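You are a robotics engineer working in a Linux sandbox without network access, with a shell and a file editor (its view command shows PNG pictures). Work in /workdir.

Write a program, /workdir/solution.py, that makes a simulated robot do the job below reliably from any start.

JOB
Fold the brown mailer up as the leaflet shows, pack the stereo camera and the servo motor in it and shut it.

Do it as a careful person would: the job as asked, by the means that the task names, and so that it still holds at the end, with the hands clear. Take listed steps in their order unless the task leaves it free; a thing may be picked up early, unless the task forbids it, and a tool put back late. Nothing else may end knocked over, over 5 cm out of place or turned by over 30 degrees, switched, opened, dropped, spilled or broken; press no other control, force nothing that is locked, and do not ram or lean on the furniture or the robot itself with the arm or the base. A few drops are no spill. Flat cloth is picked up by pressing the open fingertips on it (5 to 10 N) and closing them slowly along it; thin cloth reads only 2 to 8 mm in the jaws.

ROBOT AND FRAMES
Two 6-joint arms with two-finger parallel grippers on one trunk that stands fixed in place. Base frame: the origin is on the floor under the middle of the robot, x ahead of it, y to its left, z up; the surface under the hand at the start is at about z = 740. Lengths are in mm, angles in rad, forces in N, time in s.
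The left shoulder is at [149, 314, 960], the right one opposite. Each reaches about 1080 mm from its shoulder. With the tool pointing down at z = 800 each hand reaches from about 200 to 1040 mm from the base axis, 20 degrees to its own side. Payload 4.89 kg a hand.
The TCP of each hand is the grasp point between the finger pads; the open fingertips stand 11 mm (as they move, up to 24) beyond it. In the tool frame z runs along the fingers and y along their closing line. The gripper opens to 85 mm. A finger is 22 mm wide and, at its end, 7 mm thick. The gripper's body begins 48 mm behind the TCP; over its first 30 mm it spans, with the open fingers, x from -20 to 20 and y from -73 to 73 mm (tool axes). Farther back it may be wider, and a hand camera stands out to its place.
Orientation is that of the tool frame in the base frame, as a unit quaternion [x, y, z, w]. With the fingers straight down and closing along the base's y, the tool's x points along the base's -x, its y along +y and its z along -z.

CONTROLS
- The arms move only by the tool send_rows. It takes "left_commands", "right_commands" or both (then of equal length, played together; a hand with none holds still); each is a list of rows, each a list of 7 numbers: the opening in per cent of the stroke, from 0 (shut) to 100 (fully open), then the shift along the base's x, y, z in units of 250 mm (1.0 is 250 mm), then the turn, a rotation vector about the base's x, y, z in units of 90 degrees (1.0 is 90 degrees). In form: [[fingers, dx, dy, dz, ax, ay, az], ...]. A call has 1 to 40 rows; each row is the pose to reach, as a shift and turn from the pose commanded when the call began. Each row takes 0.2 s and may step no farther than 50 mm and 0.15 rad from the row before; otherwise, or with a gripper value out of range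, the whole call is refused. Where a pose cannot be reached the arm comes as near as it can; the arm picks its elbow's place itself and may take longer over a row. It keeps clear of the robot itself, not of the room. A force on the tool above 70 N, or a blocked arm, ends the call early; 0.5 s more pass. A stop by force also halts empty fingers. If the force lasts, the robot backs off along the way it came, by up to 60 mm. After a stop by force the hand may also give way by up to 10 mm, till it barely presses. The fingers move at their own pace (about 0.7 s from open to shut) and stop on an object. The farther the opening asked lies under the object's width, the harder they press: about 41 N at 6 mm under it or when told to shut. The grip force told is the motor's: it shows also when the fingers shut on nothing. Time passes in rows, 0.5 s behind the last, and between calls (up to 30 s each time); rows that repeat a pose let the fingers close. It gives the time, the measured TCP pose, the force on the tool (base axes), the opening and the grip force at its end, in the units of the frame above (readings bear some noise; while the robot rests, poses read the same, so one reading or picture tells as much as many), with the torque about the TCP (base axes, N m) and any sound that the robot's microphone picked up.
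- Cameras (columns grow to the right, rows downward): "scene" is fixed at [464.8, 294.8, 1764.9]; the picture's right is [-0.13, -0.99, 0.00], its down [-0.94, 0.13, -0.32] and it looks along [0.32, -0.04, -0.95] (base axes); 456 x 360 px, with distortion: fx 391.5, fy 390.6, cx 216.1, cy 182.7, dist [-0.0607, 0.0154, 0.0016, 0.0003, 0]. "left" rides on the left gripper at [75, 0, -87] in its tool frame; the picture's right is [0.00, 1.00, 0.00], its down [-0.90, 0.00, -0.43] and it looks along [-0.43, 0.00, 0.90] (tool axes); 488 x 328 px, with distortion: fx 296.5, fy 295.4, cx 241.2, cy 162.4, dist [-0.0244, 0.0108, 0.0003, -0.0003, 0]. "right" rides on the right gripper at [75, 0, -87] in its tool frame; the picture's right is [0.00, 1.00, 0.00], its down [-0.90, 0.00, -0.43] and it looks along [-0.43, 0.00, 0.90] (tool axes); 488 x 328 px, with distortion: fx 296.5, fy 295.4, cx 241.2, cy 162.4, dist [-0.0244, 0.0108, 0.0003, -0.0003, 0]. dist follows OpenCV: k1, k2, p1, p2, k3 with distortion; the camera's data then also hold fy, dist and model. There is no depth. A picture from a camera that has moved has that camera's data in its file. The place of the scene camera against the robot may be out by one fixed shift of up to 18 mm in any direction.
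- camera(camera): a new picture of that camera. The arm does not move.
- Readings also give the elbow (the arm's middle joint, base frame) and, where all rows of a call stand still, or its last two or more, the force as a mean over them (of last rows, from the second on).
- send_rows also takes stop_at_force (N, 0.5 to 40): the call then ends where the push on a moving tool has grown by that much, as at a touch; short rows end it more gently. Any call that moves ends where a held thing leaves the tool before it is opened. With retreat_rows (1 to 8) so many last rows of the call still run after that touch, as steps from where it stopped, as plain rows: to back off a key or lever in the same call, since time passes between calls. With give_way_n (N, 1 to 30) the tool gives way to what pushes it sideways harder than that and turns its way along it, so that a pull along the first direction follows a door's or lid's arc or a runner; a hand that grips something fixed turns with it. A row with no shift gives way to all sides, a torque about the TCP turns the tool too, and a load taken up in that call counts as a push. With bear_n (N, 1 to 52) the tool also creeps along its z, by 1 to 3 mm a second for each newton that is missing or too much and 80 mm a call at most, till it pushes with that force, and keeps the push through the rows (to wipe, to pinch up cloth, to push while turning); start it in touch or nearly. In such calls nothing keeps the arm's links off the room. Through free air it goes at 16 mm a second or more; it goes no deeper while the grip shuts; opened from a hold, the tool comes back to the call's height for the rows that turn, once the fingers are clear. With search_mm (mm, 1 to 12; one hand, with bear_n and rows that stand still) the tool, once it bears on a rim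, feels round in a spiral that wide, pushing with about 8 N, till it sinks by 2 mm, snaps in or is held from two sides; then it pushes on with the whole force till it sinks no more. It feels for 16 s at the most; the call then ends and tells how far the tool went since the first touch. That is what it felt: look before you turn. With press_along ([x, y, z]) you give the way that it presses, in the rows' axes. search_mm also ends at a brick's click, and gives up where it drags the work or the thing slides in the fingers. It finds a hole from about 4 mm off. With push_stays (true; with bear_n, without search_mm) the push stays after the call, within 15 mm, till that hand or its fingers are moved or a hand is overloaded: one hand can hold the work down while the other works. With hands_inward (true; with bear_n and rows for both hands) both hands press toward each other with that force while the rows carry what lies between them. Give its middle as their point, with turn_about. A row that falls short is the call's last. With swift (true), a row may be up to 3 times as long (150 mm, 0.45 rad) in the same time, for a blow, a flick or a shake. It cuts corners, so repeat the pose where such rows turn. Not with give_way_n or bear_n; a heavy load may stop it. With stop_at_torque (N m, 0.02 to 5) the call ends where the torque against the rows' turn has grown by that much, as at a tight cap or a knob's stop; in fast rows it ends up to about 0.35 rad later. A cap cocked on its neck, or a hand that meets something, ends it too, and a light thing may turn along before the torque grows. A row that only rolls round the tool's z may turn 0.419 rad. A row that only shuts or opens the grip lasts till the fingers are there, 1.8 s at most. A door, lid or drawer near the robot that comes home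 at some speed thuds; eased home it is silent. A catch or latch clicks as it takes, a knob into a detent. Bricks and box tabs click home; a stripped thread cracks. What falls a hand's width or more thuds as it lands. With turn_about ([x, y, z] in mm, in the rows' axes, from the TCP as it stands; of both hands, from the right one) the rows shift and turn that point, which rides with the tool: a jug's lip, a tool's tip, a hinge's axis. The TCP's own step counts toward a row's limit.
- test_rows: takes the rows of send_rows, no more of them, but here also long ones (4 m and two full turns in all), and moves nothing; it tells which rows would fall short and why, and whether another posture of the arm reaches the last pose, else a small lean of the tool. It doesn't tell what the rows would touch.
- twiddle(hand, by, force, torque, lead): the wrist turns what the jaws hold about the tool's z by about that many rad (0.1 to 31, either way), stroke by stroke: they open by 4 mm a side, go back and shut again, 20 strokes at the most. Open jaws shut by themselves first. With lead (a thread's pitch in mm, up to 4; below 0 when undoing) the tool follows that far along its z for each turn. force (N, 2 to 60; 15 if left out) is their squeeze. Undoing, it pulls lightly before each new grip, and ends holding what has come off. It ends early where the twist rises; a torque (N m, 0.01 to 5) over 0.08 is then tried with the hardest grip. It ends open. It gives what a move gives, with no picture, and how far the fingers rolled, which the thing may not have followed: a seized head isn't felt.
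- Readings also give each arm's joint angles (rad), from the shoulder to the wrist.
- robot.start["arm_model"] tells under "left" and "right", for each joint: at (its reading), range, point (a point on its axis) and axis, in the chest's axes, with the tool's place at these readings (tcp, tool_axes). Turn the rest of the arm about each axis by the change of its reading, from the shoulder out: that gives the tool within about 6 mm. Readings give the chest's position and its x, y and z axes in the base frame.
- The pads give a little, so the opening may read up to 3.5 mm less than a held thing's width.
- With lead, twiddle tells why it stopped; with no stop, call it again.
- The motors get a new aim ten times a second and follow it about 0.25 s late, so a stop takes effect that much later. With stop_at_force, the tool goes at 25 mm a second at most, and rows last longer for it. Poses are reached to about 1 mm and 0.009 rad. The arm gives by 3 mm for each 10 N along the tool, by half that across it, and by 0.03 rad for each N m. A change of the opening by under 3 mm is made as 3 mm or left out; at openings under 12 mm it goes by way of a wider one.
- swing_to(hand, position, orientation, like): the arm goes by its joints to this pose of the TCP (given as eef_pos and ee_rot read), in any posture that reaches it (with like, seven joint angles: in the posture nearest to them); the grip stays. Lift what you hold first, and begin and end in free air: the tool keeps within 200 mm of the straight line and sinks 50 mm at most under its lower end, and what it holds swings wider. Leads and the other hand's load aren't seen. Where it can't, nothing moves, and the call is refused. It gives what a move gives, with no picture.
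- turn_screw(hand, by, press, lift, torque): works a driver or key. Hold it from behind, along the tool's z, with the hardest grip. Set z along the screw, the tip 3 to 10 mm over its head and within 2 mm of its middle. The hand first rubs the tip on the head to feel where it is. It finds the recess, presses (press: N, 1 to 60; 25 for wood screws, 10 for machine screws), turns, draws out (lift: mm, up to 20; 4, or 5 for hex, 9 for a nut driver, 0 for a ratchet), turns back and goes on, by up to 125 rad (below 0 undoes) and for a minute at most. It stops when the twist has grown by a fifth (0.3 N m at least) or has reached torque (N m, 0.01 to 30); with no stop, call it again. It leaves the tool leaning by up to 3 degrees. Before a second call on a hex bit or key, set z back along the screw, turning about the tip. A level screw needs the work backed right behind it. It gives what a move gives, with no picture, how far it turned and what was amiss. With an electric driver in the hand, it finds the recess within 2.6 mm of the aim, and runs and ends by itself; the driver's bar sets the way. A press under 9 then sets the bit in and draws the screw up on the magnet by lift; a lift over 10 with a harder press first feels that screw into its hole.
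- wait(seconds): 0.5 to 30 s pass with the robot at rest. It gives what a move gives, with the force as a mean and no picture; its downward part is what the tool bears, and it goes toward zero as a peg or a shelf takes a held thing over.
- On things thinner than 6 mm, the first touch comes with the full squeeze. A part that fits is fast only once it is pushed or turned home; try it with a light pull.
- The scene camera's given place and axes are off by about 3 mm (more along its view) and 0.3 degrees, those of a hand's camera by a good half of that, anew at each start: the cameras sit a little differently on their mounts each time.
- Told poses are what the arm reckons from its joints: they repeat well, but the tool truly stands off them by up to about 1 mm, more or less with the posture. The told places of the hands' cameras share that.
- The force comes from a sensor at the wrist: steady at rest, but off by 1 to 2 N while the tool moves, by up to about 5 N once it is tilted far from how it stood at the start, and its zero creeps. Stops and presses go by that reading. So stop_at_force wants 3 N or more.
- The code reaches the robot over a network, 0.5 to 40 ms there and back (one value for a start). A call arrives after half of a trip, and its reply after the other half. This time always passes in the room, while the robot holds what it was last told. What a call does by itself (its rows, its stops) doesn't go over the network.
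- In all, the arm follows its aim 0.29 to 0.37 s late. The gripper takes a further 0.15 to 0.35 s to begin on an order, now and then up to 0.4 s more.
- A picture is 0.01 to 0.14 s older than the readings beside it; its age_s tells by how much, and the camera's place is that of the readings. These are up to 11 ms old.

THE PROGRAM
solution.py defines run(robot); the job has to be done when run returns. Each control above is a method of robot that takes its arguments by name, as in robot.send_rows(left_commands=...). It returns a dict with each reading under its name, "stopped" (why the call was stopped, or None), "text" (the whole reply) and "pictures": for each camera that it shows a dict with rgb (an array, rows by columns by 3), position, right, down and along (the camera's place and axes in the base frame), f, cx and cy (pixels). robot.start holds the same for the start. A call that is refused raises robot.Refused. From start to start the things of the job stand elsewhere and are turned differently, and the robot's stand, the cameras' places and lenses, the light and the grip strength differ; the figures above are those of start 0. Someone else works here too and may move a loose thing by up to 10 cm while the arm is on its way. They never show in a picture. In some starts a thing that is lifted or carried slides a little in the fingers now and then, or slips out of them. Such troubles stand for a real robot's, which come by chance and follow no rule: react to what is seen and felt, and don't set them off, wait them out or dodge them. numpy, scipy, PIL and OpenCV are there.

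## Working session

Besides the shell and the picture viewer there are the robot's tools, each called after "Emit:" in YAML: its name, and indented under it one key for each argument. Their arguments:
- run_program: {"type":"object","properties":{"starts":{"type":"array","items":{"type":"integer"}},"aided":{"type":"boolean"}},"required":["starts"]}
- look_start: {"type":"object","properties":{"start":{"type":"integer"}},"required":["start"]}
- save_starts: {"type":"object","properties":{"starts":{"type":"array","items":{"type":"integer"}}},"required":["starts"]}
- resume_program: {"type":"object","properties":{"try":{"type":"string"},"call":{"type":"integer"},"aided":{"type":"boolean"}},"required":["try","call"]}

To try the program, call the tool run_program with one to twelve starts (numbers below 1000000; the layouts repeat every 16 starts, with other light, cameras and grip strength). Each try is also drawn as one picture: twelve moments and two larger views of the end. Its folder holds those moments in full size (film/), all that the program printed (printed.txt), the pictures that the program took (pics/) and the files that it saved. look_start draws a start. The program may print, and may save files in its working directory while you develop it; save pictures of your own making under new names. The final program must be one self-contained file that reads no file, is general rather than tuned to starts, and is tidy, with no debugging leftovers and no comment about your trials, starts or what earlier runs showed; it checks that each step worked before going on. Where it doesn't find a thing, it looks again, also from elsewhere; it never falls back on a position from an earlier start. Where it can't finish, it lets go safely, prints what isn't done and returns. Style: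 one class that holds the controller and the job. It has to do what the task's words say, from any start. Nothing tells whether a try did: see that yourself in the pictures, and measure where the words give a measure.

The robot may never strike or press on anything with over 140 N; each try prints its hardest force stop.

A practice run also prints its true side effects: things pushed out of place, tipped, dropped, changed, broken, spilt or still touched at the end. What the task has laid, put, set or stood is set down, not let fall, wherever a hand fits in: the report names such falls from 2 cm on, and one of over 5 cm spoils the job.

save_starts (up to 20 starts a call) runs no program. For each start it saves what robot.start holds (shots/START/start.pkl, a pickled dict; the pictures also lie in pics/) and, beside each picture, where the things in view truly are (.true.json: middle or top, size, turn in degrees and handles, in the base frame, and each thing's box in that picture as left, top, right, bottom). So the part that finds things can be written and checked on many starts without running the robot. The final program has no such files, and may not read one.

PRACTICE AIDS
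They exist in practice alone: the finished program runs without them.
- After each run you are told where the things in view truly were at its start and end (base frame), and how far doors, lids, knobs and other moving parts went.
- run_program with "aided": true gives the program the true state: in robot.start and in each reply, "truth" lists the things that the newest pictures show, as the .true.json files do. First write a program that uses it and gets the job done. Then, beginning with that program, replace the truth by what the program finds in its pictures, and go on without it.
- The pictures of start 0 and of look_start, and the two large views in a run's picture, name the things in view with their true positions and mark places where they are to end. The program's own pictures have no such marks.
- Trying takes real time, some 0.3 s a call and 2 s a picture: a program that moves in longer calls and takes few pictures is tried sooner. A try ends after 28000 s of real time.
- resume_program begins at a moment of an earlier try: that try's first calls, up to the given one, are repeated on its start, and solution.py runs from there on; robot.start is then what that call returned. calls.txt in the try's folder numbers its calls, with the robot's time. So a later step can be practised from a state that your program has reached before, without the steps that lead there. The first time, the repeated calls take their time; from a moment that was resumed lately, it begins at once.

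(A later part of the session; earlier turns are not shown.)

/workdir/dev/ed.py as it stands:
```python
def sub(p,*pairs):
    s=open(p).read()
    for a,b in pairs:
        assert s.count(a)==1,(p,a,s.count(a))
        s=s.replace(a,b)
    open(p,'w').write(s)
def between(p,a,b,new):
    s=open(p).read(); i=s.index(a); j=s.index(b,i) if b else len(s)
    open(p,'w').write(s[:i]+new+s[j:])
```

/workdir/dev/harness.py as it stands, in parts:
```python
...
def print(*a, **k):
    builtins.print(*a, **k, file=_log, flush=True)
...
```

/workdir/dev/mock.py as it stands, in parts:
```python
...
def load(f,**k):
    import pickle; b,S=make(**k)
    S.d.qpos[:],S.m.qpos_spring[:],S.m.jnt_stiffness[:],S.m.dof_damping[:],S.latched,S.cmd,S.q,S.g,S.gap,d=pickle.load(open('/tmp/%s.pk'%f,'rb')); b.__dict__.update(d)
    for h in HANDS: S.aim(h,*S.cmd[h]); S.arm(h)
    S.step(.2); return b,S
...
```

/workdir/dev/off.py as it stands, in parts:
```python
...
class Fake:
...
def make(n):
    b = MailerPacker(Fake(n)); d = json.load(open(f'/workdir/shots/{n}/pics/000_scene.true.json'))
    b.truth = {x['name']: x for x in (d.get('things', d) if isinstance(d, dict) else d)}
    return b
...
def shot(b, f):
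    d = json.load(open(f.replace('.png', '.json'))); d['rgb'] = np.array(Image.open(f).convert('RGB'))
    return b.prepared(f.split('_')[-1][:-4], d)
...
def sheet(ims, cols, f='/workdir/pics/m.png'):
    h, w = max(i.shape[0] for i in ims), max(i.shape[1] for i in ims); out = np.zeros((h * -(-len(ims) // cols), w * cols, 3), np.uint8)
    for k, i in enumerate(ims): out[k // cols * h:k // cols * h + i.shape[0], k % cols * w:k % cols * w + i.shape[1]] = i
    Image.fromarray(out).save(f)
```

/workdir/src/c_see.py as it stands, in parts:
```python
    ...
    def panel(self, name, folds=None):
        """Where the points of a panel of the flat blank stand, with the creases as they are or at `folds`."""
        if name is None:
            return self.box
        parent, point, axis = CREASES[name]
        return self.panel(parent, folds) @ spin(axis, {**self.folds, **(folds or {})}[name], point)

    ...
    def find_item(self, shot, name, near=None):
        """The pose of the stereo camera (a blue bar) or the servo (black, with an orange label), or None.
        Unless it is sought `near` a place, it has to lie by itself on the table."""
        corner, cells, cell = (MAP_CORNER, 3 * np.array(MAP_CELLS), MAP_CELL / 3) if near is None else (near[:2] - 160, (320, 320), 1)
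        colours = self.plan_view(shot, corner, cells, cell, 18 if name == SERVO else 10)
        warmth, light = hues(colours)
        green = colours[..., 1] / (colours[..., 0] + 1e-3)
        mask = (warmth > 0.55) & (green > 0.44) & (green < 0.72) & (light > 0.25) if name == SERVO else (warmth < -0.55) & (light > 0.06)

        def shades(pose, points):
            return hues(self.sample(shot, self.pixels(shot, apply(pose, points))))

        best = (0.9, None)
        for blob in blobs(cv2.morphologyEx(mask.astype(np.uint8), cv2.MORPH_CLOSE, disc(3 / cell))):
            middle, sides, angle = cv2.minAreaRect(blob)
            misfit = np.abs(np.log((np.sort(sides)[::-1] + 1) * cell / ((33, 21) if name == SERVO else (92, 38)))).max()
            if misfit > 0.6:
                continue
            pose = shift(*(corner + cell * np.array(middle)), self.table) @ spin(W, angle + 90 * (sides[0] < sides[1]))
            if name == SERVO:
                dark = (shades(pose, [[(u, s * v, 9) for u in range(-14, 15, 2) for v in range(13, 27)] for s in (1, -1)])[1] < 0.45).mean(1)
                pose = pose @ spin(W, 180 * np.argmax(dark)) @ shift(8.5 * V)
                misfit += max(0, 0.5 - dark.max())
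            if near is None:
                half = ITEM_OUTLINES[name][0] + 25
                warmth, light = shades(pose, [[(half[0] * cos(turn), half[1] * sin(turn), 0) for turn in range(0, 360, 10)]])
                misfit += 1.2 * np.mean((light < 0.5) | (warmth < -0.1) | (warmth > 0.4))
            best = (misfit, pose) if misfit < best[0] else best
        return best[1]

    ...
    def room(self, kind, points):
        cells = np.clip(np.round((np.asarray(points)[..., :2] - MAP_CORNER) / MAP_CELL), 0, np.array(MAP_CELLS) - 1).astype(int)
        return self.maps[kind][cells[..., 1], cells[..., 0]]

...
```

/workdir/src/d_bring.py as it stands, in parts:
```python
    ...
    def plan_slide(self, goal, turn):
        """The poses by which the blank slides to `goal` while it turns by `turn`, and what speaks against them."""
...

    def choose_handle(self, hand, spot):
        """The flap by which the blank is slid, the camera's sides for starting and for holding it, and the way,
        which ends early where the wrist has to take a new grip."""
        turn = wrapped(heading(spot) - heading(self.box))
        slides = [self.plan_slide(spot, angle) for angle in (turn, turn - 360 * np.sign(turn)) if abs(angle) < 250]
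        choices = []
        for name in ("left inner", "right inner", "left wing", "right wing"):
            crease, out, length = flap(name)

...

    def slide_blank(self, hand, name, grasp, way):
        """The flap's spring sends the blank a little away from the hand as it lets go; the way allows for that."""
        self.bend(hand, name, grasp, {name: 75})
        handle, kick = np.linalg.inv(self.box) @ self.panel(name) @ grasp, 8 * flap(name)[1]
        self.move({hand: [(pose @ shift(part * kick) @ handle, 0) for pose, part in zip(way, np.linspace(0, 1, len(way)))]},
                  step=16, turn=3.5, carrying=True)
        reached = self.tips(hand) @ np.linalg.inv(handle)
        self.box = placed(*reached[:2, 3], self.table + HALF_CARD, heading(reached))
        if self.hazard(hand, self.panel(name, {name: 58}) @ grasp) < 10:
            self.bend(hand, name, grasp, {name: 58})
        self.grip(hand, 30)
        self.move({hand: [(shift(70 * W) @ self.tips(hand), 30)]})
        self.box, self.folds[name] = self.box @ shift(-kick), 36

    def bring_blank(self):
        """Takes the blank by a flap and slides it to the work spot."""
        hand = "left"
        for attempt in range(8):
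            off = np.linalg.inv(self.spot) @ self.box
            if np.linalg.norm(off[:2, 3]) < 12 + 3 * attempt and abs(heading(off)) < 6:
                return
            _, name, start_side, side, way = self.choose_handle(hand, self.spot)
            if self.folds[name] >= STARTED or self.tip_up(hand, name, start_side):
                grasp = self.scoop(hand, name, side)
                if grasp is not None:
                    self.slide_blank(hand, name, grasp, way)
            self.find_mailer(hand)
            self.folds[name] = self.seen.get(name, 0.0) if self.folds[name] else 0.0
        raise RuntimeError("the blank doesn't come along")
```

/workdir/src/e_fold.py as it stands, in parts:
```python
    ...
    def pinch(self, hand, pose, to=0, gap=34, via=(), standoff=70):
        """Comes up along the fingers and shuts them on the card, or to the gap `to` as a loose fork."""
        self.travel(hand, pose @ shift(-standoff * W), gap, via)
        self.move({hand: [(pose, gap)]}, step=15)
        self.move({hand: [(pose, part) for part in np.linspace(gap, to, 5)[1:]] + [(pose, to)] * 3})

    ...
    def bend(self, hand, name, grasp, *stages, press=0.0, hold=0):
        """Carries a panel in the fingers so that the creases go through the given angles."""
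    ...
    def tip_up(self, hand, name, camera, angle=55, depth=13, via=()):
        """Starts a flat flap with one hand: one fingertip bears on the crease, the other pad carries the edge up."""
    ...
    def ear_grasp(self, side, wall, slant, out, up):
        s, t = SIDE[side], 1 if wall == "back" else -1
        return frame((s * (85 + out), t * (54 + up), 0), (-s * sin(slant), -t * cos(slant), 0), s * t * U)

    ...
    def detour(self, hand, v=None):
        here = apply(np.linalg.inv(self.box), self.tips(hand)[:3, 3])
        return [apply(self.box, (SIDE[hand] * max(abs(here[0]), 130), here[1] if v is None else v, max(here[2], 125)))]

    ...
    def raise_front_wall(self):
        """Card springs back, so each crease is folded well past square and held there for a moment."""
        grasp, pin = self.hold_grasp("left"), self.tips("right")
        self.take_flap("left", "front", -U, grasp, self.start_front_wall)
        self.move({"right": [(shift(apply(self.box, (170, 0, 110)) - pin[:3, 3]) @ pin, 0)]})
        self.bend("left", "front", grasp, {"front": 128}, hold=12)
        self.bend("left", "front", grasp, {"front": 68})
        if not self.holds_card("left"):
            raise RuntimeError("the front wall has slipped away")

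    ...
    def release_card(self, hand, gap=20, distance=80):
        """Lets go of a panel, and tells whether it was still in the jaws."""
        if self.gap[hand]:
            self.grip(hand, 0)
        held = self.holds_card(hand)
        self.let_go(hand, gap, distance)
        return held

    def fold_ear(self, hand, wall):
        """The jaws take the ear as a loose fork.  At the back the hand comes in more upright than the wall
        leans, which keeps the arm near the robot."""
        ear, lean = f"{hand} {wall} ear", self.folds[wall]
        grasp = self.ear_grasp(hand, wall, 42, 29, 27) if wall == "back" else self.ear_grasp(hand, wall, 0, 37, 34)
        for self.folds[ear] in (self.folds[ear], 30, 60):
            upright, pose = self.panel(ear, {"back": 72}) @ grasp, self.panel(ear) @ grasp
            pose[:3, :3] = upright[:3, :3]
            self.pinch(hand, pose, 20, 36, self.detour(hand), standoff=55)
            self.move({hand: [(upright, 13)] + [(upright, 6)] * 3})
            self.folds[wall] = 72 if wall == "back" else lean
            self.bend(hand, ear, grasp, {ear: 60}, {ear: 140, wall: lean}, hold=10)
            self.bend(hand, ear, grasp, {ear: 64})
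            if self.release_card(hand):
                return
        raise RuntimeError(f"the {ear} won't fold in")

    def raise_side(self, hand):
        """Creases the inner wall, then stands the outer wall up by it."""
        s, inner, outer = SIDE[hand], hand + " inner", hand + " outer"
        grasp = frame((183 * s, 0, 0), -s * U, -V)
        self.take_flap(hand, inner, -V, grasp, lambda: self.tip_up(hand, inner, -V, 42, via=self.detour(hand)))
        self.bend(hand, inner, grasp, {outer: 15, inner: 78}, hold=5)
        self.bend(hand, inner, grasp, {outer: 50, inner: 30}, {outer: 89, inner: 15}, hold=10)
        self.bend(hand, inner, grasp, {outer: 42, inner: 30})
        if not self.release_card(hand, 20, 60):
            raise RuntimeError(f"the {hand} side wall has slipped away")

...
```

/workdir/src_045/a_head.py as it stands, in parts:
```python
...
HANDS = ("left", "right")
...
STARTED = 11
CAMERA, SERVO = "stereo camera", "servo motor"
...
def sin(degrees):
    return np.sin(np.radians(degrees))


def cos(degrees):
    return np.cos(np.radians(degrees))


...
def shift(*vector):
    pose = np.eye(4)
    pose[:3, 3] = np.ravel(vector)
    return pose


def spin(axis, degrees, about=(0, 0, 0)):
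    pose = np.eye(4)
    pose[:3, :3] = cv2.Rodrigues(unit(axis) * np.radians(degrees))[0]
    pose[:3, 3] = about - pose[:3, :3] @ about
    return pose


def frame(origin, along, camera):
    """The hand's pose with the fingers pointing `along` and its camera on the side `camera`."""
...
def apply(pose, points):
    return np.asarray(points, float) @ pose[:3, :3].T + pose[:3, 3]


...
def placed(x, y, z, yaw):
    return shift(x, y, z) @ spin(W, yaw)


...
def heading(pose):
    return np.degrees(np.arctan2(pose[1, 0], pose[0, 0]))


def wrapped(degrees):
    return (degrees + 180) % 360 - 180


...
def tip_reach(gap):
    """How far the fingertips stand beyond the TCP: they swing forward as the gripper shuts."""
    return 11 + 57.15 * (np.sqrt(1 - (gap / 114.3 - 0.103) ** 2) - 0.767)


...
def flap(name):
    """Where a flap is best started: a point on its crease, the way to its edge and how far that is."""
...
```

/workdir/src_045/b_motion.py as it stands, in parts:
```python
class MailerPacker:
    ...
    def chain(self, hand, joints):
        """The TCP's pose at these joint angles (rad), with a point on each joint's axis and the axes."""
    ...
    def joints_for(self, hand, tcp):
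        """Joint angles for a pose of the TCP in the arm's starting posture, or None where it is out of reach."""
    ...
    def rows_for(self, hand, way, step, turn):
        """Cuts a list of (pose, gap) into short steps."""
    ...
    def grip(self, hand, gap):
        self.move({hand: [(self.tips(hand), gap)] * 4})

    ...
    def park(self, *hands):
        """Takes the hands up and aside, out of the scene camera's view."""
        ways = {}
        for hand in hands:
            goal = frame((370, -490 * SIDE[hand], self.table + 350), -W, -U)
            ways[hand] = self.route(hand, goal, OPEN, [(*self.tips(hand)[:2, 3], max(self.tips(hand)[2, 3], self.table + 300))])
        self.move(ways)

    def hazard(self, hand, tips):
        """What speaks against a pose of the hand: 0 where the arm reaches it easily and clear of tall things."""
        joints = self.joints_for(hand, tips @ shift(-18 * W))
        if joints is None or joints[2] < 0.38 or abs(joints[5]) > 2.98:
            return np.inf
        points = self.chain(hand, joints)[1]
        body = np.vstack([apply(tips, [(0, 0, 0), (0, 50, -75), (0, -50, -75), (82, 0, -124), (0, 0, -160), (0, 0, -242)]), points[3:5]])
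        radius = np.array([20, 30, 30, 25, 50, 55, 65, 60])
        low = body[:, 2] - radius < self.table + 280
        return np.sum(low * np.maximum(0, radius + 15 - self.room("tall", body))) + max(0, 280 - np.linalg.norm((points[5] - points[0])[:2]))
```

```bash
cd /workdir && python3 - <<'EOF'
import json
for n in (4,6,8,11,12,14,15,0,1,2,3,5,7,9,10,13):
    d = json.load(open(f'shots/{n}/pics/000_scene.true.json')); t = d.get('things', d) if isinstance(d, dict) else d
    for x in t:
        if 'leaflet' in x['name']: print(n, {k: v for k, v in x.items() if k not in ('name',)})
EOF
ls runs/046_start6/film runs/046_start8/film | tr '\n' ' '; grep -h "spot" runs/046_start*/log.txt | sort | uniq | head -20
```

```text
4 {'centre': [775.0, -251.0, 873.0], 'size': [420.0, 193.0, 265.0], 'yaw': -179.0, 'tilt': 0, 'foot_top_z': [740.0, 1005.0], 'box': [94, -10, 298, 87]}
6 {'centre': [757.0, -225.0, 873.0], 'size': [420.0, 193.0, 265.0], 'yaw': -169.0, 'tilt': 0, 'foot_top_z': [740.0, 1005.0], 'box': [139, -9, 356, 117]}
8 {'centre': [751.0, -245.0, 873.0], 'size': [420.0, 193.0, 265.0], 'yaw': -174.0, 'tilt': 0, 'foot_top_z': [740.0, 1005.0], 'box': [9, 1, 165, 184]}
11 {'centre': [787.0, -260.0, 873.0], 'size': [420.0, 193.0, 265.0], 'yaw': 180.0, 'tilt': 0, 'foot_top_z': [740.0, 1005.0], 'box': [92, -10, 275, 83]}
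12 {'centre': [760.0, -263.0, 873.0], 'size': [420.0, 193.0, 265.0], 'yaw': -178.0, 'tilt': 0, 'foot_top_z': [740.0, 1005.0], 'box': [101, -10, 288, 90]}
14 {'centre': [775.0, -271.0, 873.0], 'size': [420.0, 193.0, 265.0], 'yaw': -180.0, 'tilt': 0, 'foot_top_z': [740.0, 1005.0], 'box': [-12, 44, 142, 220]}
15 {'centre': [800.0, -266.0, 873.0], 'size': [420.0, 193.0, 265.0], 'yaw': 180.0, 'tilt': 0, 'foot_top_z': [740.0, 1005.0], 'box': [93, -8, 249, 130]}
runs/046_start6/film: 00_0s.png 01_39s.png 02_71s.png 03_113s.png 04_165s.png 05_239s.png 06_305s.png 07_433s.png 08_609s.png 09_801s.png 10_892s.png 11_1023s.png  runs/046_start8/film: 00_0s.png 01_28s.png 02_72s.png 03_107s.png 04_138s.png 05_173s.png 06_248s.png 07_314s.png 08_392s.png 09_489s.png 10_683s.png 11_789s.png   handle 140 right inner 1.0 1.0 31 spot [475. 100.]
  handle 183 right inner -1.0 -1.0 31 spot [460.  25.]
  handle 186 right inner -1.0 -1.0 31 spot [460.  25.]
  handle 189 right inner -1.0 -1.0 31 spot [460.  25.]
  handle 192 right inner -1.0 -1.0 31 spot [460.  25.]
  handle 33 left inner -1.0 -1.0 31 spot [550. -30.]
  handle 35 left inner -1.0 -1.0 31 spot [420.   0.]
  handle 55 left inner -1.0 -1.0 31 spot [420.  10.]
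  handle 60 right inner -1.0 -1.0 31 spot [550. -30.]
  handle 67 right inner -1.0 -1.0 31 spot [420.   0.]
  handle 67 right inner -1.0 -1.0 31 spot [420.  10.]
== clear_work_spot call 8 t 16
== clear_work_spot call 8 t 17
== clear_work_spot call 8 t 18
```

View /workdir/runs/046_start8/film.png

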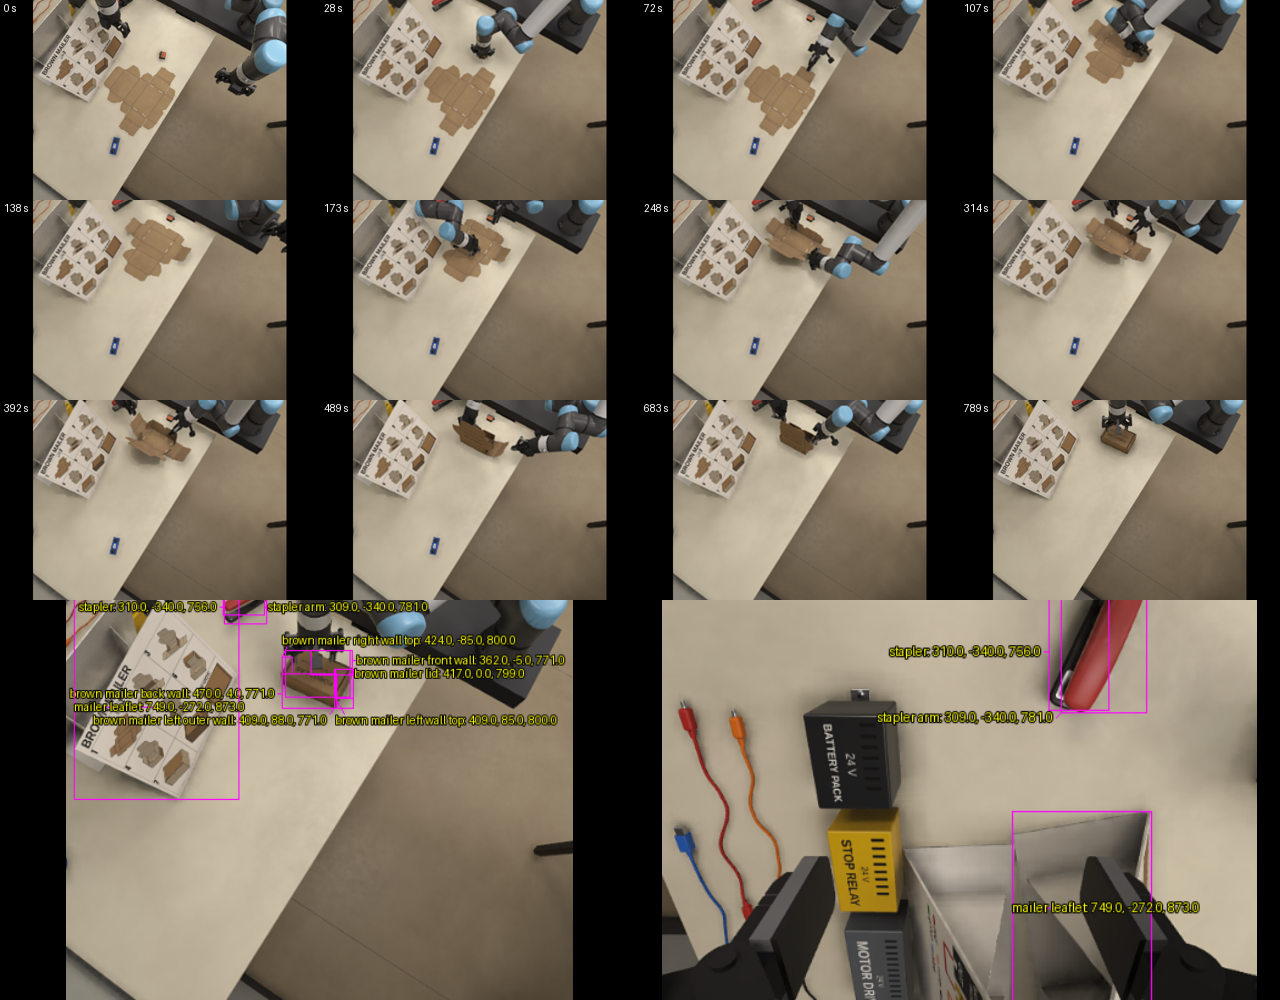

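```bash
cd /workdir && cat > dev/dry.py <<'EOF'
"""dry run of the folding steps: clearance of the arms from the leaflet, joint margins.  dry.py start x y [yaw]"""
exec(open('/workdir/dev/off.py').read())
import traceback
class Dry(MailerPacker):
    def move(s, ways, step=36, turn=8, carrying=False, **o):
        who = '/'.join(f.name for f in traceback.extract_stack()[1:-1] if f.name not in ('<module>', 'main', '<lambda>', 'take_flap', 'shove'))
        for h, way in ways.items():
            rows = s.rows_for(h, way, max(step, 20), max(turn, 8))
            for k, (p, g) in enumerate(rows):
                if k and np.allclose(p, rows[k - 1][0]): continue
                tcp = p @ shift(-tip_reach(g) * W); j = s.joints_for(h, tcp)
                s.log.append((who, h, tcp, j))
                if j is not None: s.now[h + '_joint angles'] = np.insert(j, 2, 0)
            s.aim[h], s.gap[h] = rows[-1][0] @ shift(-tip_reach(rows[-1][1]) * W), rows[-1][1]
            s.now[h + '_finger_gap'] = 9.3 if 'seat' in who else 3
        s.clicks += 1; s.now['text'] = 'out of reach'
    def measured(s, h): return s.aim[h] if hasattr(s, 'aim') else super().measured(h)
    def picture(s, c): return None
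    def sight(s, *a): s.seen = {'x': 1}; return True
    def calibrate(s, *a): return True
    def find_mailer(s, *a): pass
    def bear_down(s, *a): pass
    def bring_blank(s): pass
def leaflet(t):
    P = shift(*t['centre'][:2], 740) @ spin(W, t['yaw'])
    pts = [(x, -96 + 193 * k, 265 * k) for x in np.linspace(-210, 210, 43) for k in np.linspace(0, 1, 34)]
    return apply(P, pts)
def body(b, h, tcp, j):
    pts = b.chain(h, j)[1]; seg = lambda a, c, r, n=6: [(a + k * (c - a), r) for k in np.linspace(0, 1, n)]
    T = lambda *p: apply(tcp, p)
    L = seg(T(0, 0, 20), T(0, 0, -30), 20) + seg(T(0, 45, -50), T(0, -45, -50), 25) + seg(T(0, 0, -80), T(0, 0, -290), 42) + [(T(82, 0, -100), 25)]
    a4 = b.chain(h, j)[2]
    L += seg(pts[5], pts[4], 45) + seg(pts[4], pts[3], 48) + seg(pts[3], pts[2], 50, 10)
    return np.array([p for p, r in L]), np.array([r for p, r in L]), pts
def main(n, x, y, yaw=-90, steps=('fold_end_walls', 'fold_back', 'fold_left_ears', 'fold_right_ears', 'raise_sides', 'lock_right', 'lock_left', 'fold_wings', 'shut'), near=45):
    b0 = make(n); b = Dry(Fake(n)); b.log = []; b.box = b.spot = placed(x, y, 741.5, yaw); Lf = leaflet(b0.truth['mailer leaflet'])
    b.park(*HANDS); b.log = []
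    for st in steps: getattr(b, st)()
    out = {}
    for who, h, tcp, j in b.log:
        o = out.setdefault((who, h), dict(d=1e9, none=0, roll=0, j5=9, rad=1e9, elbow=9))
        if j is None: o['none'] += 1; continue
        P, r, pts = body(b, h, tcp, j); D = np.linalg.norm(P[:, None] - Lf, axis=2).min(1) - r
        if D.min() < o['d']: o['d'], o['at'] = D.min(), P[D.argmin()]
        o['roll'] = max(o['roll'], abs(j[5])); o['j5'] = min(o['j5'], abs(np.sin(j[4]))); o['rad'] = min(o['rad'], np.linalg.norm((pts[5] - pts[0])[:2])); o['elbow'] = min(o['elbow'], j[2])
    for (who, h), o in out.items():
        if o['d'] < near or o['none'] or o['roll'] > 2.9 or o['j5'] < 0.3 or o['rad'] < 215 or o['elbow'] < 0.4:
            print('%-60s %s d%4.0f %s none%d roll%.2f sin5 %.2f rad%.0f elb%.1f' % (who[-60:], h[0], o['d'], o.get('at'), o['none'], o['roll'], o['j5'], o['rad'], o['elbow']))
    return b
if __name__ == '__main__':
    main(*map(int, sys.argv[1:]))
EOF
time python3 dev/dry.py 8 420 0; echo; python3 dev/dry.py 6 460 25
```

```text
fold_end_walls/raise_front_wall                              r d  22 [ 500.5 -278.1  914.1] none0 roll2.09 sin5 0.88 rad470 elb1.8
fold_back/hold_front/pinch/travel                            r d  31 [ 495.6 -277.7  928.5] none0 roll2.05 sin5 0.93 rad358 elb2.1
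fold_right_ears/fold_ear/pinch/travel                        r d -25 [ 565.9 -332.1  992.9] none0 roll2.18 sin5 0.76 rad336 elb2.1
fold_right_ears/fold_ear/pinch                               r d -28 [ 571.3 -348.  1009.6] none0 roll2.17 sin5 0.75 rad369 elb2.1
fold_right_ears/fold_ear                                     r d -19 [ 554.5 -324.3  989.3] none0 roll2.14 sin5 0.75 rad377 elb2.2
fold_right_ears/fold_ear/bend                                r d  -8 [ 530.7 -323.   997. ] none0 roll2.03 sin5 0.75 rad379 elb1.6
fold_wings/fold_wing/travel                                  r d  41 [ 471.1 -356.  1020.7] none0 roll1.19 sin5 0.53 rad427 elb2.2

fold_end_walls/raise_front_wall                              r d  12 [ 540.5 -253.1  914.1] none0 roll2.05 sin5 0.88 rad517 elb1.7
fold_back/hold_front/pinch/travel                            r d  23 [ 535.3 -252.8  929.4] none0 roll2.00 sin5 0.93 rad403 elb2.0
fold_right_ears/fold_ear/pinch/travel                        r d -18 [ 615.5 -335.3 1022.6] none0 roll2.17 sin5 0.75 rad381 elb2.0
fold_right_ears/fold_ear/pinch                               r d -16 [ 611.3 -323.  1009.6] none0 roll2.16 sin5 0.74 rad413 elb2.0
fold_right_ears/fold_ear                                     r d  -8 [ 533.9 -233.1  802.9] none0 roll2.14 sin5 0.74 rad422 elb2.0
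fold_right_ears/fold_ear/bend                                r d   3 [ 570.7 -298.   997. ] none0 roll2.03 sin5 0.74 rad424 elb1.4
raise_sides/raise_side/shovel                                r d  44 [ 460.  -232.9  839.1] none0 roll0.20 sin5 0.79 rad421 elb2.4
fold_wings/fold_wing/travel                                  r d  23 [ 505.9 -338.4 1009.6] none0 roll1.33 sin5 0.51 rad473 elb2.1
fold_wings/fold_wing                                         r d  24 [ 502.5 -344.3  999.8] none0 roll1.72 sin5 0.50 rad473 elb2.2
fold_wings/press_side/travel                                 r d  27 [ 501.1 -341.7 1007.1] none0 roll1.25 sin5 0.54 rad433 elb2.2
real	0m8.073s
user	0m6.811s
sys	0m1.243s
```

```bash
cd /workdir && python3 - <<'EOF'
import sys; sys.path.insert(0, 'dev')
from ed import *
between('src/e_fold.py', '    def fold_ear', '    def raise_side', '''    def fold_ear(self, hand, wall):
        """The jaws take the ear as a loose fork.  At the back the hand comes in more upright than the wall
        leans and draws the ear toward it, which keeps the arm near the robot."""
        ear, lean = f"{hand} {wall} ear", self.folds[wall]
        grasp = self.ear_grasp(hand, wall, 42, 29, 27) if wall == "back" else self.ear_grasp(hand, wall, 0, 37, 34)
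        for self.folds[ear] in (self.folds[ear], 30, 60):
            pose = self.panel(ear) @ grasp
            if wall == "back":
                self.folds.update({"back": 88, ear: max(16, self.folds[ear])})
                pose[:3, :3] = (self.panel(ear) @ grasp)[:3, :3]
                self.pinch(hand, shift(4 * self.box[:3, 1]) @ pose, 30, 44, self.detour(hand), standoff=45)
            else:
                self.pinch(hand, pose, 20, 36, self.detour(hand), standoff=55)
            self.move({hand: [(self.panel(ear) @ grasp, gap) for gap in (13, 6, 6, 6)]})
            self.bend(hand, ear, grasp, {ear: 60, wall: min(72, self.folds[wall])}, {ear: 140, wall: lean}, hold=10)
            self.bend(hand, ear, grasp, {ear: 64})
            if self.release_card(hand):
                return
        raise RuntimeError(f"the {ear} won't fold in")

''')
sub('src/e_fold.py', ('apply(self.box, (170, 0, 110))', 'apply(self.box, (150, -30, 125))'))
EOF
python3 dev/dry.py 8 420 0; echo; python3 dev/dry.py 6 460 25
```

```text
fold_right_ears/fold_ear/pinch/travel                        r d  19 [ 519.7 -201.7  848.6] none0 roll2.18 sin5 0.76 rad336 elb2.4
fold_right_ears/fold_ear/pinch                               r d  18 [ 522.1 -192.   837.4] none0 roll2.17 sin5 0.76 rad369 elb2.4
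fold_right_ears/fold_ear                                     r d  36 [ 498.4 -173.1  822.9] none0 roll2.14 sin5 0.77 rad377 elb2.5
fold_right_ears/fold_ear/bend                                r d  38 [ 492.7 -174.7  822.6] none0 roll2.03 sin5 0.79 rad379 elb1.6
fold_wings/fold_wing/travel                                  r d  41 [ 471.1 -356.  1020.7] none0 roll1.19 sin5 0.53 rad427 elb2.2

fold_right_ears/fold_ear/pinch/travel                        r d  31 [ 559.7 -176.7  848.6] none0 roll2.17 sin5 0.77 rad381 elb2.3
fold_right_ears/fold_ear/pinch                               r d  21 [ 497.  -226.   799.6] none0 roll2.16 sin5 0.77 rad413 elb2.3
fold_right_ears/fold_ear                                     r d  41 [ 538.4 -148.1  822.9] none0 roll2.14 sin5 0.78 rad422 elb2.3
fold_right_ears/fold_ear/bend                                r d  41 [ 532.7 -149.7  822.6] none0 roll2.03 sin5 0.80 rad424 elb1.4
raise_sides/raise_side/shovel                                r d  44 [ 460.  -232.9  839.1] none0 roll0.20 sin5 0.79 rad421 elb2.4
fold_wings/fold_wing/travel                                  r d  23 [ 505.9 -338.4 1009.6] none0 roll1.33 sin5 0.51 rad473 elb2.1
fold_wings/fold_wing                                         r d  24 [ 502.5 -344.3  999.8] none0 roll1.72 sin5 0.50 rad473 elb2.2
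fold_wings/press_side/travel                                 r d  27 [ 501.1 -341.7 1007.1] none0 roll1.25 sin5 0.54 rad433 elb2.2
```

```bash
cd /workdir && python3 - <<'EOF'
import sys; sys.path.insert(0, 'dev')
from ed import *
sub('src/c_see.py', ('''                dark = (shades(pose, [[(u, s * v, 9) for u in range(-14, 15, 2) for v in range(13, 27)] for s in (1, -1)])[1] < 0.45).mean(1)
                pose = pose @ spin(W, 180 * np.argmax(dark)) @ shift(8.5 * V)
                misfit += max(0, 0.5 - dark.max())
''', '''                beside = shades(pose, [[(u, s * v, 9) for u in range(-14, 15, 2) for v in range(13, 27)] for s in (1, -1)])[1]
                pose = pose @ spin(W, 180 * np.argmin(np.median(beside, axis=1))) @ shift(8.5 * V)
                misfit += max(0, 0.5 - (beside < 0.45).mean(1).max())
'''))
EOF
cat > dev/v_items.py <<'EOF'
exec(open('/workdir/dev/off.py').read())
ims = []
for f in sorted(glob.glob(sys.argv[1])):
    d = pickle.load(open(f, 'rb'))
    if not re.search(sys.argv[2], '/'.join(d['who'])): continue
    b = make(0); b.box, b.folds, b.mounts, b.casts = d['box'], d['folds'], d['mounts'], d['casts']
    sh = {**d['shot'], 'rgb': d['shot']['rgb'].astype(np.float32)}
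    for name in (SERVO, CAMERA):
        t = d['truth'].get(name)
        if t is None or np.linalg.norm(np.array(t['centre'][:2]) - b.box[:2, 3]) > 90: continue
        p = b.find_item(sh, name, b.box[:3, 3]); T = placed(*t['centre'][:2], 740, t['yaw'])
        print(f.split('/')[-2:], name[:5], None if p is None else np.r_[p[:2, 3] - T[:2, 3], wrapped(heading(p) - t['yaw'])], 'in box', np.r_[(np.linalg.inv(b.box) @ T)[:2, 3], heading(np.linalg.inv(b.box) @ T)], t['centre'][2])
        if name == SERVO: ims.append(np.clip(sh['rgb'] * 220, 0, 255).astype(np.uint8))
if ims: sheet(ims[:9], 3)
EOF
python3 dev/v_items.py 'runs/04[56]*/look_*' 'pack/find_mailer'
```

```text
['046_start11', 'look_268.pk'] stere [-0.8 -0.1 -0.2] in box [-33.6   3.5  89.8] 753.0
['046_start11', 'look_271.pk'] stere [0.5 1.2 0.1] in box [-34.4   5.4  89.7] 753.0
['046_start11', 'look_286.pk'] servo [   1.2  -16.6 -178.8] in box [31.1  8.1 89. ] 752.0
['046_start11', 'look_286.pk'] stere [ 0.3  0.9 -0.2] in box [-33.3   3.4  90. ] 753.0
['046_start6', 'look_324.pk'] stere [   1.5   -1.  -179. ] in box [-34.2   3.  -91.1] 753.0
['046_start6', 'look_327.pk'] stere [ 1.5 -0.3 -1. ] in box [-34.2   3.6 -90.9] 753.0
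['046_start6', 'look_340.pk'] stere [   1.2   -0.5 -179.6] in box [-33.9   3.6 -90.6] 753.0
['046_start6', 'look_357.pk'] servo [2.2 0.2 0. ] in box [ 36.1  -2.1 -91.4] 752.0
['046_start6', 'look_357.pk'] stere [   1.2   -0.6 -179.6] in box [-33.8   2.7 -90.4] 753.0
['046_start8', 'look_233.pk'] stere [   2.1   -1.5 -180. ] in box [-34.4   1.9  88.4] 753.0
['046_start8', 'look_236.pk'] stere [   0.9    0.5 -180. ] in box [-35.5   3.   88.5] 753.0
['046_start8', 'look_251.pk'] servo [  -0.3  -17.8 -180. ] in box [30.9  8.6 88.7] 752.0
['046_start8', 'look_251.pk'] stere [  -0.3   -0.3 -180. ] in box [-34.2   4.1  88.7] 753.0
```

View /workdir/pics/m.png

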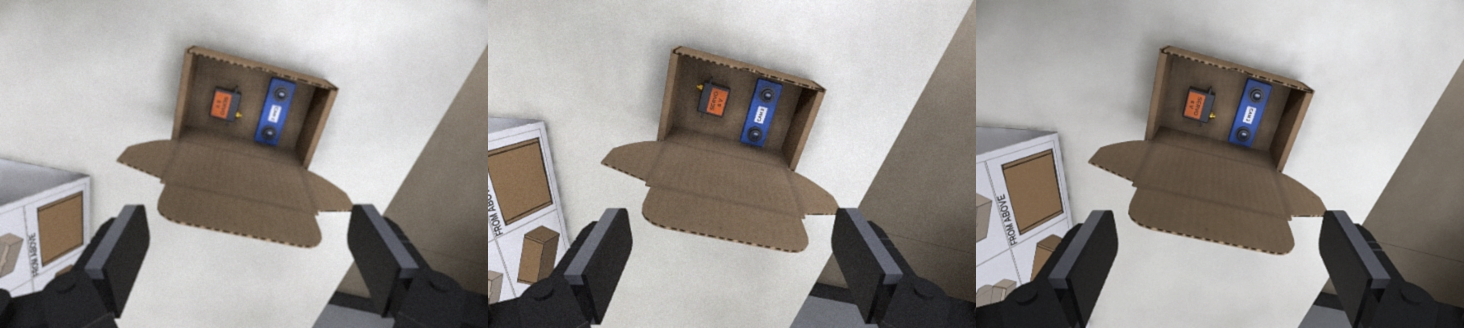

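```bash
cd /workdir && python3 - <<'EOF'
import sys; sys.path.insert(0, 'dev')
from ed import *
sub('src/c_see.py', ('''                beside = shades(pose, [[(u, s * v, 9) for u in range(-14, 15, 2) for v in range(13, 27)] for s in (1, -1)])[1]
                pose = pose @ spin(W, 180 * np.argmin(np.median(beside, axis=1))) @ shift(8.5 * V)
                misfit += max(0, 0.5 - (beside < 0.45).mean(1).max())
''', '''                warmth, light = shades(pose, [[(u, s * v, 12) for u in range(-14, 15, 2) for v in range(13, 24)] for s in (1, -1)])
                pose = pose @ spin(W, 180 * np.argmin((light + np.clip(warmth, 0, 0.5)).mean(1))) @ shift(8.5 * V)
                misfit += max(0, 0.5 - (light < 0.45).mean(1).max())
'''))
EOF
python3 dev/v_items.py 'runs/04[56]*/look_*' 'pack/find_mailer' | grep servo
cat > dev/v_servo.py <<'EOF'
exec(open('/workdir/dev/off.py').read())
for n in list(range(32)):
    b = make(n); sh = shot(b, f'/workdir/shots/{n}/pics/000_scene.png'); t = b.truth.get(SERVO)
    if t: p = b.find_item(sh, SERVO); print(n, None if p is None else np.r_[p[:2, 3] - t['centre'][:2], wrapped(heading(p) - t['yaw'])].round(), end='; ')
print()
for f in sorted(glob.glob('runs/04[2-6]*/look_*')):
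    d = pickle.load(open(f, 'rb')); t = d['truth'].get(SERVO)
    if 'pick' not in d['who'] or not t: continue
    b = make(0); b.mounts, b.casts = d['mounts'], d['casts']; sh = {**d['shot'], 'rgb': d['shot']['rgb'].astype(np.float32)}
    if np.linalg.norm(sh['pose'][:2, 3] - t['centre'][:2]) > 150: continue
    p = b.find_item(sh, SERVO, np.array(t['centre'])); print(None if p is None else np.r_[p[:2, 3] - t['centre'][:2], wrapped(heading(p) - t['yaw'])].round(), end='; ')
EOF
python3 dev/v_servo.py
```

```text
['046_start11', 'look_286.pk'] servo [0.3 0.4 1.2] in box [31.1  8.1 89. ] 752.0
['046_start6', 'look_357.pk'] servo [2.2 0.2 0. ] in box [ 36.1  -2.1 -91.4] 752.0
['046_start8', 'look_251.pk'] servo [-0.3 -0.8  0. ] in box [30.9  8.6 88.7] 752.0
0 [-1. -2.  1.]; 1 [-3. -1.  7.]; 2 [-5. -8.  1.]; 3 [ 8. -2.  1.]; 4 [ 5. -0. -3.]; 5 [ 7. -8. -1.]; 6 [ -8. -14.   0.]; 7 [8. 0. 5.]; 8 [-9.  8. -2.]; 9 [-4.  7. -2.]; 10 [12. -2. -0.]; 11 [ 2. -5. -7.]; 12 [  3. -16.  -1.]; 13 [ 8.  5. -7.]; 14 [ 4. -6. -0.]; 15 [-16. -14.   1.]; 16 [-8. -7.  1.]; 17 [ 5. -4.  3.]; 18 [ 6. -0.  1.]; 19 [10.  6.  1.]; 20 [ 9. -1.  3.]; 21 [ -4.   8. 168.]; 22 [-0. -2.  0.]; 23 [ 6. -6.  1.]; 24 [ 2. -3.  1.]; 25 [-8. -9.  4.]; 26 [0. 5. 3.]; 27 [ 3. -4. -1.]; 28 [-3.  4.  5.]; 29 [ 8.  5. -1.]; 30 [ 2. -3.  1.]; 31 [  1. -16.   1.]; 
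[0. 0. 1.]; [-0.  1.  0.]; [-1. -1.  1.]; [-0. -0.  1.]; [-1.  1.  0.]; [-1.  0.  0.]; [-1.  0.  1.]; [-1.  0.  0.]; [-0.  0.  0.]; [ 1. -1.  0.]; [ 0. -1.  0.]; [ 1. -1. -1.]; [ 1. -1.  0.]; [ 1. -1.  0.]; [ 1. -1.  0.]; [-1. -0. -0.]; [-1.  0. -0.]; [1. 1. 0.]; [1. 1. 0.]; [ 1. -0. -1.]; [-2.  0.  0.]; 
```

```bash
cd /workdir && python3 - <<'EOF'
import sys; sys.path.insert(0, 'dev')
from ed import *
sub('src/b_motion.py', ('''    def hazard(self, hand, tips):''', '''    def hazards(self, hand, poses):
        """The hazard and the wrist's roll for poses that follow one another, as far as the arm can follow them."""
        found = []
        for pose in poses:
            hazard = self.hazard(hand, pose)
            roll = self.joints_for(hand, pose @ shift(-18 * W))[5] if np.isfinite(hazard) else np.nan
            if np.isnan(roll) or found and abs(roll - found[-1][1]) > np.pi:
                break
            found.append((hazard, roll))
        return found

    def hazard(self, hand, tips):'''))
between('src/d_bring.py', '    def choose_handle', '    def slide_blank', '''    def choose_handle(self, hand, failed):
        """The flap by which the blank is slid, the camera's sides for starting and for holding it, and the way,
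        which ends early where the wrist has to take a new grip.  `failed` lists the flaps tried in vain."""
        turn = wrapped(heading(self.spot) - heading(self.box))
        slides = [self.plan_slide(self.spot, angle) for angle in (turn, turn - 360 * np.sign(turn)) if abs(angle) < 250]
        choices = []
        for name in ("left inner", "right inner", "left wing", "right wing"):
            crease, out, length = flap(name)

            def holding(fold, reach, side):
                up = cos(fold) * out + sin(fold) * W
                return frame(crease + reach * up, -up, side * V)

            def starting(side):
                flat = frame(crease + 28 * out - 10 * W, -W, side * V)
                arc = self.hazards(hand, [self.box @ spin(np.cross(out, W), fold, crease) @ flat for fold in range(0, 56, 11)])
                return sum(hazard for hazard, _ in arc) / 3 if len(arc) == 6 else np.inf

            fingers = apply(self.box, [crease + (length + ahead) * out for ahead in (10, 35)])
            cost = 3 * np.maximum(0, 25 - self.room("things", fingers)).sum() + 25 * failed.count(name) ** 2
            for pose in self.items.values():
                cost += 3 * np.maximum(0, 62 - np.linalg.norm((fingers - pose[:3, 3])[:, :2], axis=1)).sum()
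            starts = {side: 0 for side in (-1, 1)}
            if self.folds[name] < STARTED:
                cost += 30 + 50 * ("wing" in name) + 10 * max(0, 12 - self.room("edge", apply(self.box, crease - 5 * out)))
                starts = {side: starting(side) for side in starts}
            for side in (-1, 1):
                start, start_side = min((hazard + 10 * (other != side), other) for other, hazard in starts.items())
                scoop = [self.box @ holding(fold, reach, side) for fold, reach in ((43, length + 45), (43, length - 25), (59, length - 11))]
                for way, slide in slides if np.isfinite(start) else ():
                    along = self.hazards(hand, scoop + [pose @ holding(75, length - 11, side) for pose in way[::2]])
                    for count in range(len(scoop) + 5, len(along) + 1):
                        end = 2 * (count - len(scoop)) - 1
                        total = cost + start + slide + sum(hazard for hazard, _ in along[:count]) / 2 + 4 * abs(along[count - 1][1])
                        choices.append((total + (end < len(way)) * (194 - 4 * end), name, start_side * V, side * V, way[:end]))
        if not choices:
            raise RuntimeError("no flap of the blank is within reach")
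        return min(choices, key=lambda choice: choice[0])

''')
between('src/d_bring.py', '    def bring_blank', None, '''    def bring_blank(self):
        """Takes the blank by a flap and slides it to the work spot."""
        hand, failed = "left", []
        for attempt in range(9):
            off = np.linalg.inv(self.spot) @ self.box
            if np.linalg.norm(off[:2, 3]) < 12 + 3 * attempt and abs(heading(off)) < 6:
                return
            _, name, start_side, side, way = self.choose_handle(hand, failed)
            grasp = self.scoop(hand, name, side) if self.folds[name] >= STARTED or self.tip_up(hand, name, start_side) else None
            if grasp is None:
                failed.append(name)
            else:
                self.slide_blank(hand, name, grasp, way)
            self.find_mailer(hand)
            self.folds[name] = self.seen.get(name, 0.0) if self.folds[name] else 0.0
        raise RuntimeError("the blank doesn't come along")
''')
EOF
cat dev/v_plan.py; cat dev/v_map.py | head -30
```

```text
exec(open('/workdir/dev/off.py').read())
ims=[]
for n in eval(sys.argv[1]):
    b=make(n); T=tbox(b.truth['brown mailer']); t=time.time()
    sh=b.prepared('scene',b.robot.start['pictures']['scene']); b.box=shift(700,200,741.5)
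    b.spot_mailer(sh); b.fit_mailer([sh],5); rough=b.box; b.box=T
    b.mounts['scene'][:3]+=(b.box-rough)[:3,3]@sh['pose'][:3,:3]; b.fit_mailer([sh],1,['scene']); b.note_items(sh); b.map_table([sh])
    # the arms are in these pictures: drop the things that they make
    X,Y=np.meshgrid(MAP_CORNER[0]+5*np.arange(260),MAP_CORNER[1]+5*np.arange(340))
    fam=T[1,3]<200
    for k in ('things','tall'):
        m=(b.maps[k]<0)&(X>(500 if fam else 720)); f=(~m).astype(np.uint8)
        b.maps[k]=5*(cv2.distanceTransform(f,cv2.DIST_L2,5)-cv2.distanceTransform(1-f,cv2.DIST_L2,5)).clip(-200,200)
    spot=b.work_spot(); b.items[SERVO]=spot@shift(SERVO_PLACE); t=time.time()
    try: c,name,c1,c2,way=b.choose_handle('left',spot)
    except RuntimeError as e: print(n,e); continue
    print(n,spot[:2,3],'%.0f'%c,name,c1[1],c2[1],'clear %.0f'%min(b.room('things',apply(p,RIM)).min() for p in way),'mid %.0f'%min(b.room('edge',apply(p,45*V)) for p in way),'%.1fs'%(time.time()-t),b.mounts['scene'])
    im=np.clip(b.plan_view(sh,MAP_CORNER,MAP_CELLS,MAP_CELL)*190,0,255).astype(np.uint8)
    px=lambda p: np.round((p[...,:2]-MAP_CORNER)/MAP_CELL).astype(np.int32)
    for k,p in enumerate(way[5::5]):
        b.box=p; cv2.drawContours(im,blobs(b.silhouette(im.shape[:2],px)),-1,(0,50*k,255-50*k),1)
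    cr,out,L=flap(name); cv2.polylines(im,[px(np.array([apply(p,cr) for p in way]))],False,(255,0,0),2); cv2.circle(im,tuple(px(apply(spot,SERVO_PLACE)).tolist()),5,(255,128,0),-1)
    ims.append(np.ascontiguousarray(im.transpose(1,0,2)[::-1,::-1])[40:,30:290])
sheet(ims,6)
exec(open('/workdir/dev/off.py').read())
ims=[]
for n in [*range(16,32),35,38,46,54]:
    b=make(n); T=tbox(b.truth['brown mailer']); t=time.time()
    sh=b.prepared('scene',b.robot.start['pictures']['scene']); b.box=shift(700,200,741.5)
    top=b.spot_mailer(sh); r=b.fit_mailer([sh],5); off=b.box[:2,3]-T[:2,3]; o=[]
    for name in (SERVO,CAMERA):
        p=b.find_item(sh,name); t=b.truth[name]
        if p is None: o.append('NONE'); continue
        b.items[name]=p; o.append(np.r_[p[:2,3]-t['centre'][:2]-off,wrapped(heading(p)-t['yaw'])])
    print(n,'%.2f %.2f'%(top,r[0]),*o,end=' | ')
    b.map_table([sh])
    im=np.clip(b.plan_view(sh,MAP_CORNER,MAP_CELLS,MAP_CELL)*190,0,255).astype(np.uint8)
    for k,c in (('edge',(0,255,0)),('things',(255,255,0)),('tall',(255,0,0))):
        cv2.drawContours(im,cv2.findContours(((b.maps[k]>0)==(k=='edge')).astype(np.uint8),cv2.RETR_LIST,cv2.CHAIN_APPROX_NONE)[0],-1,c,1)
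    ims.append(np.ascontiguousarray(im.transpose(1,0,2)[::-1,::-1]))
sheet(ims,5)
```

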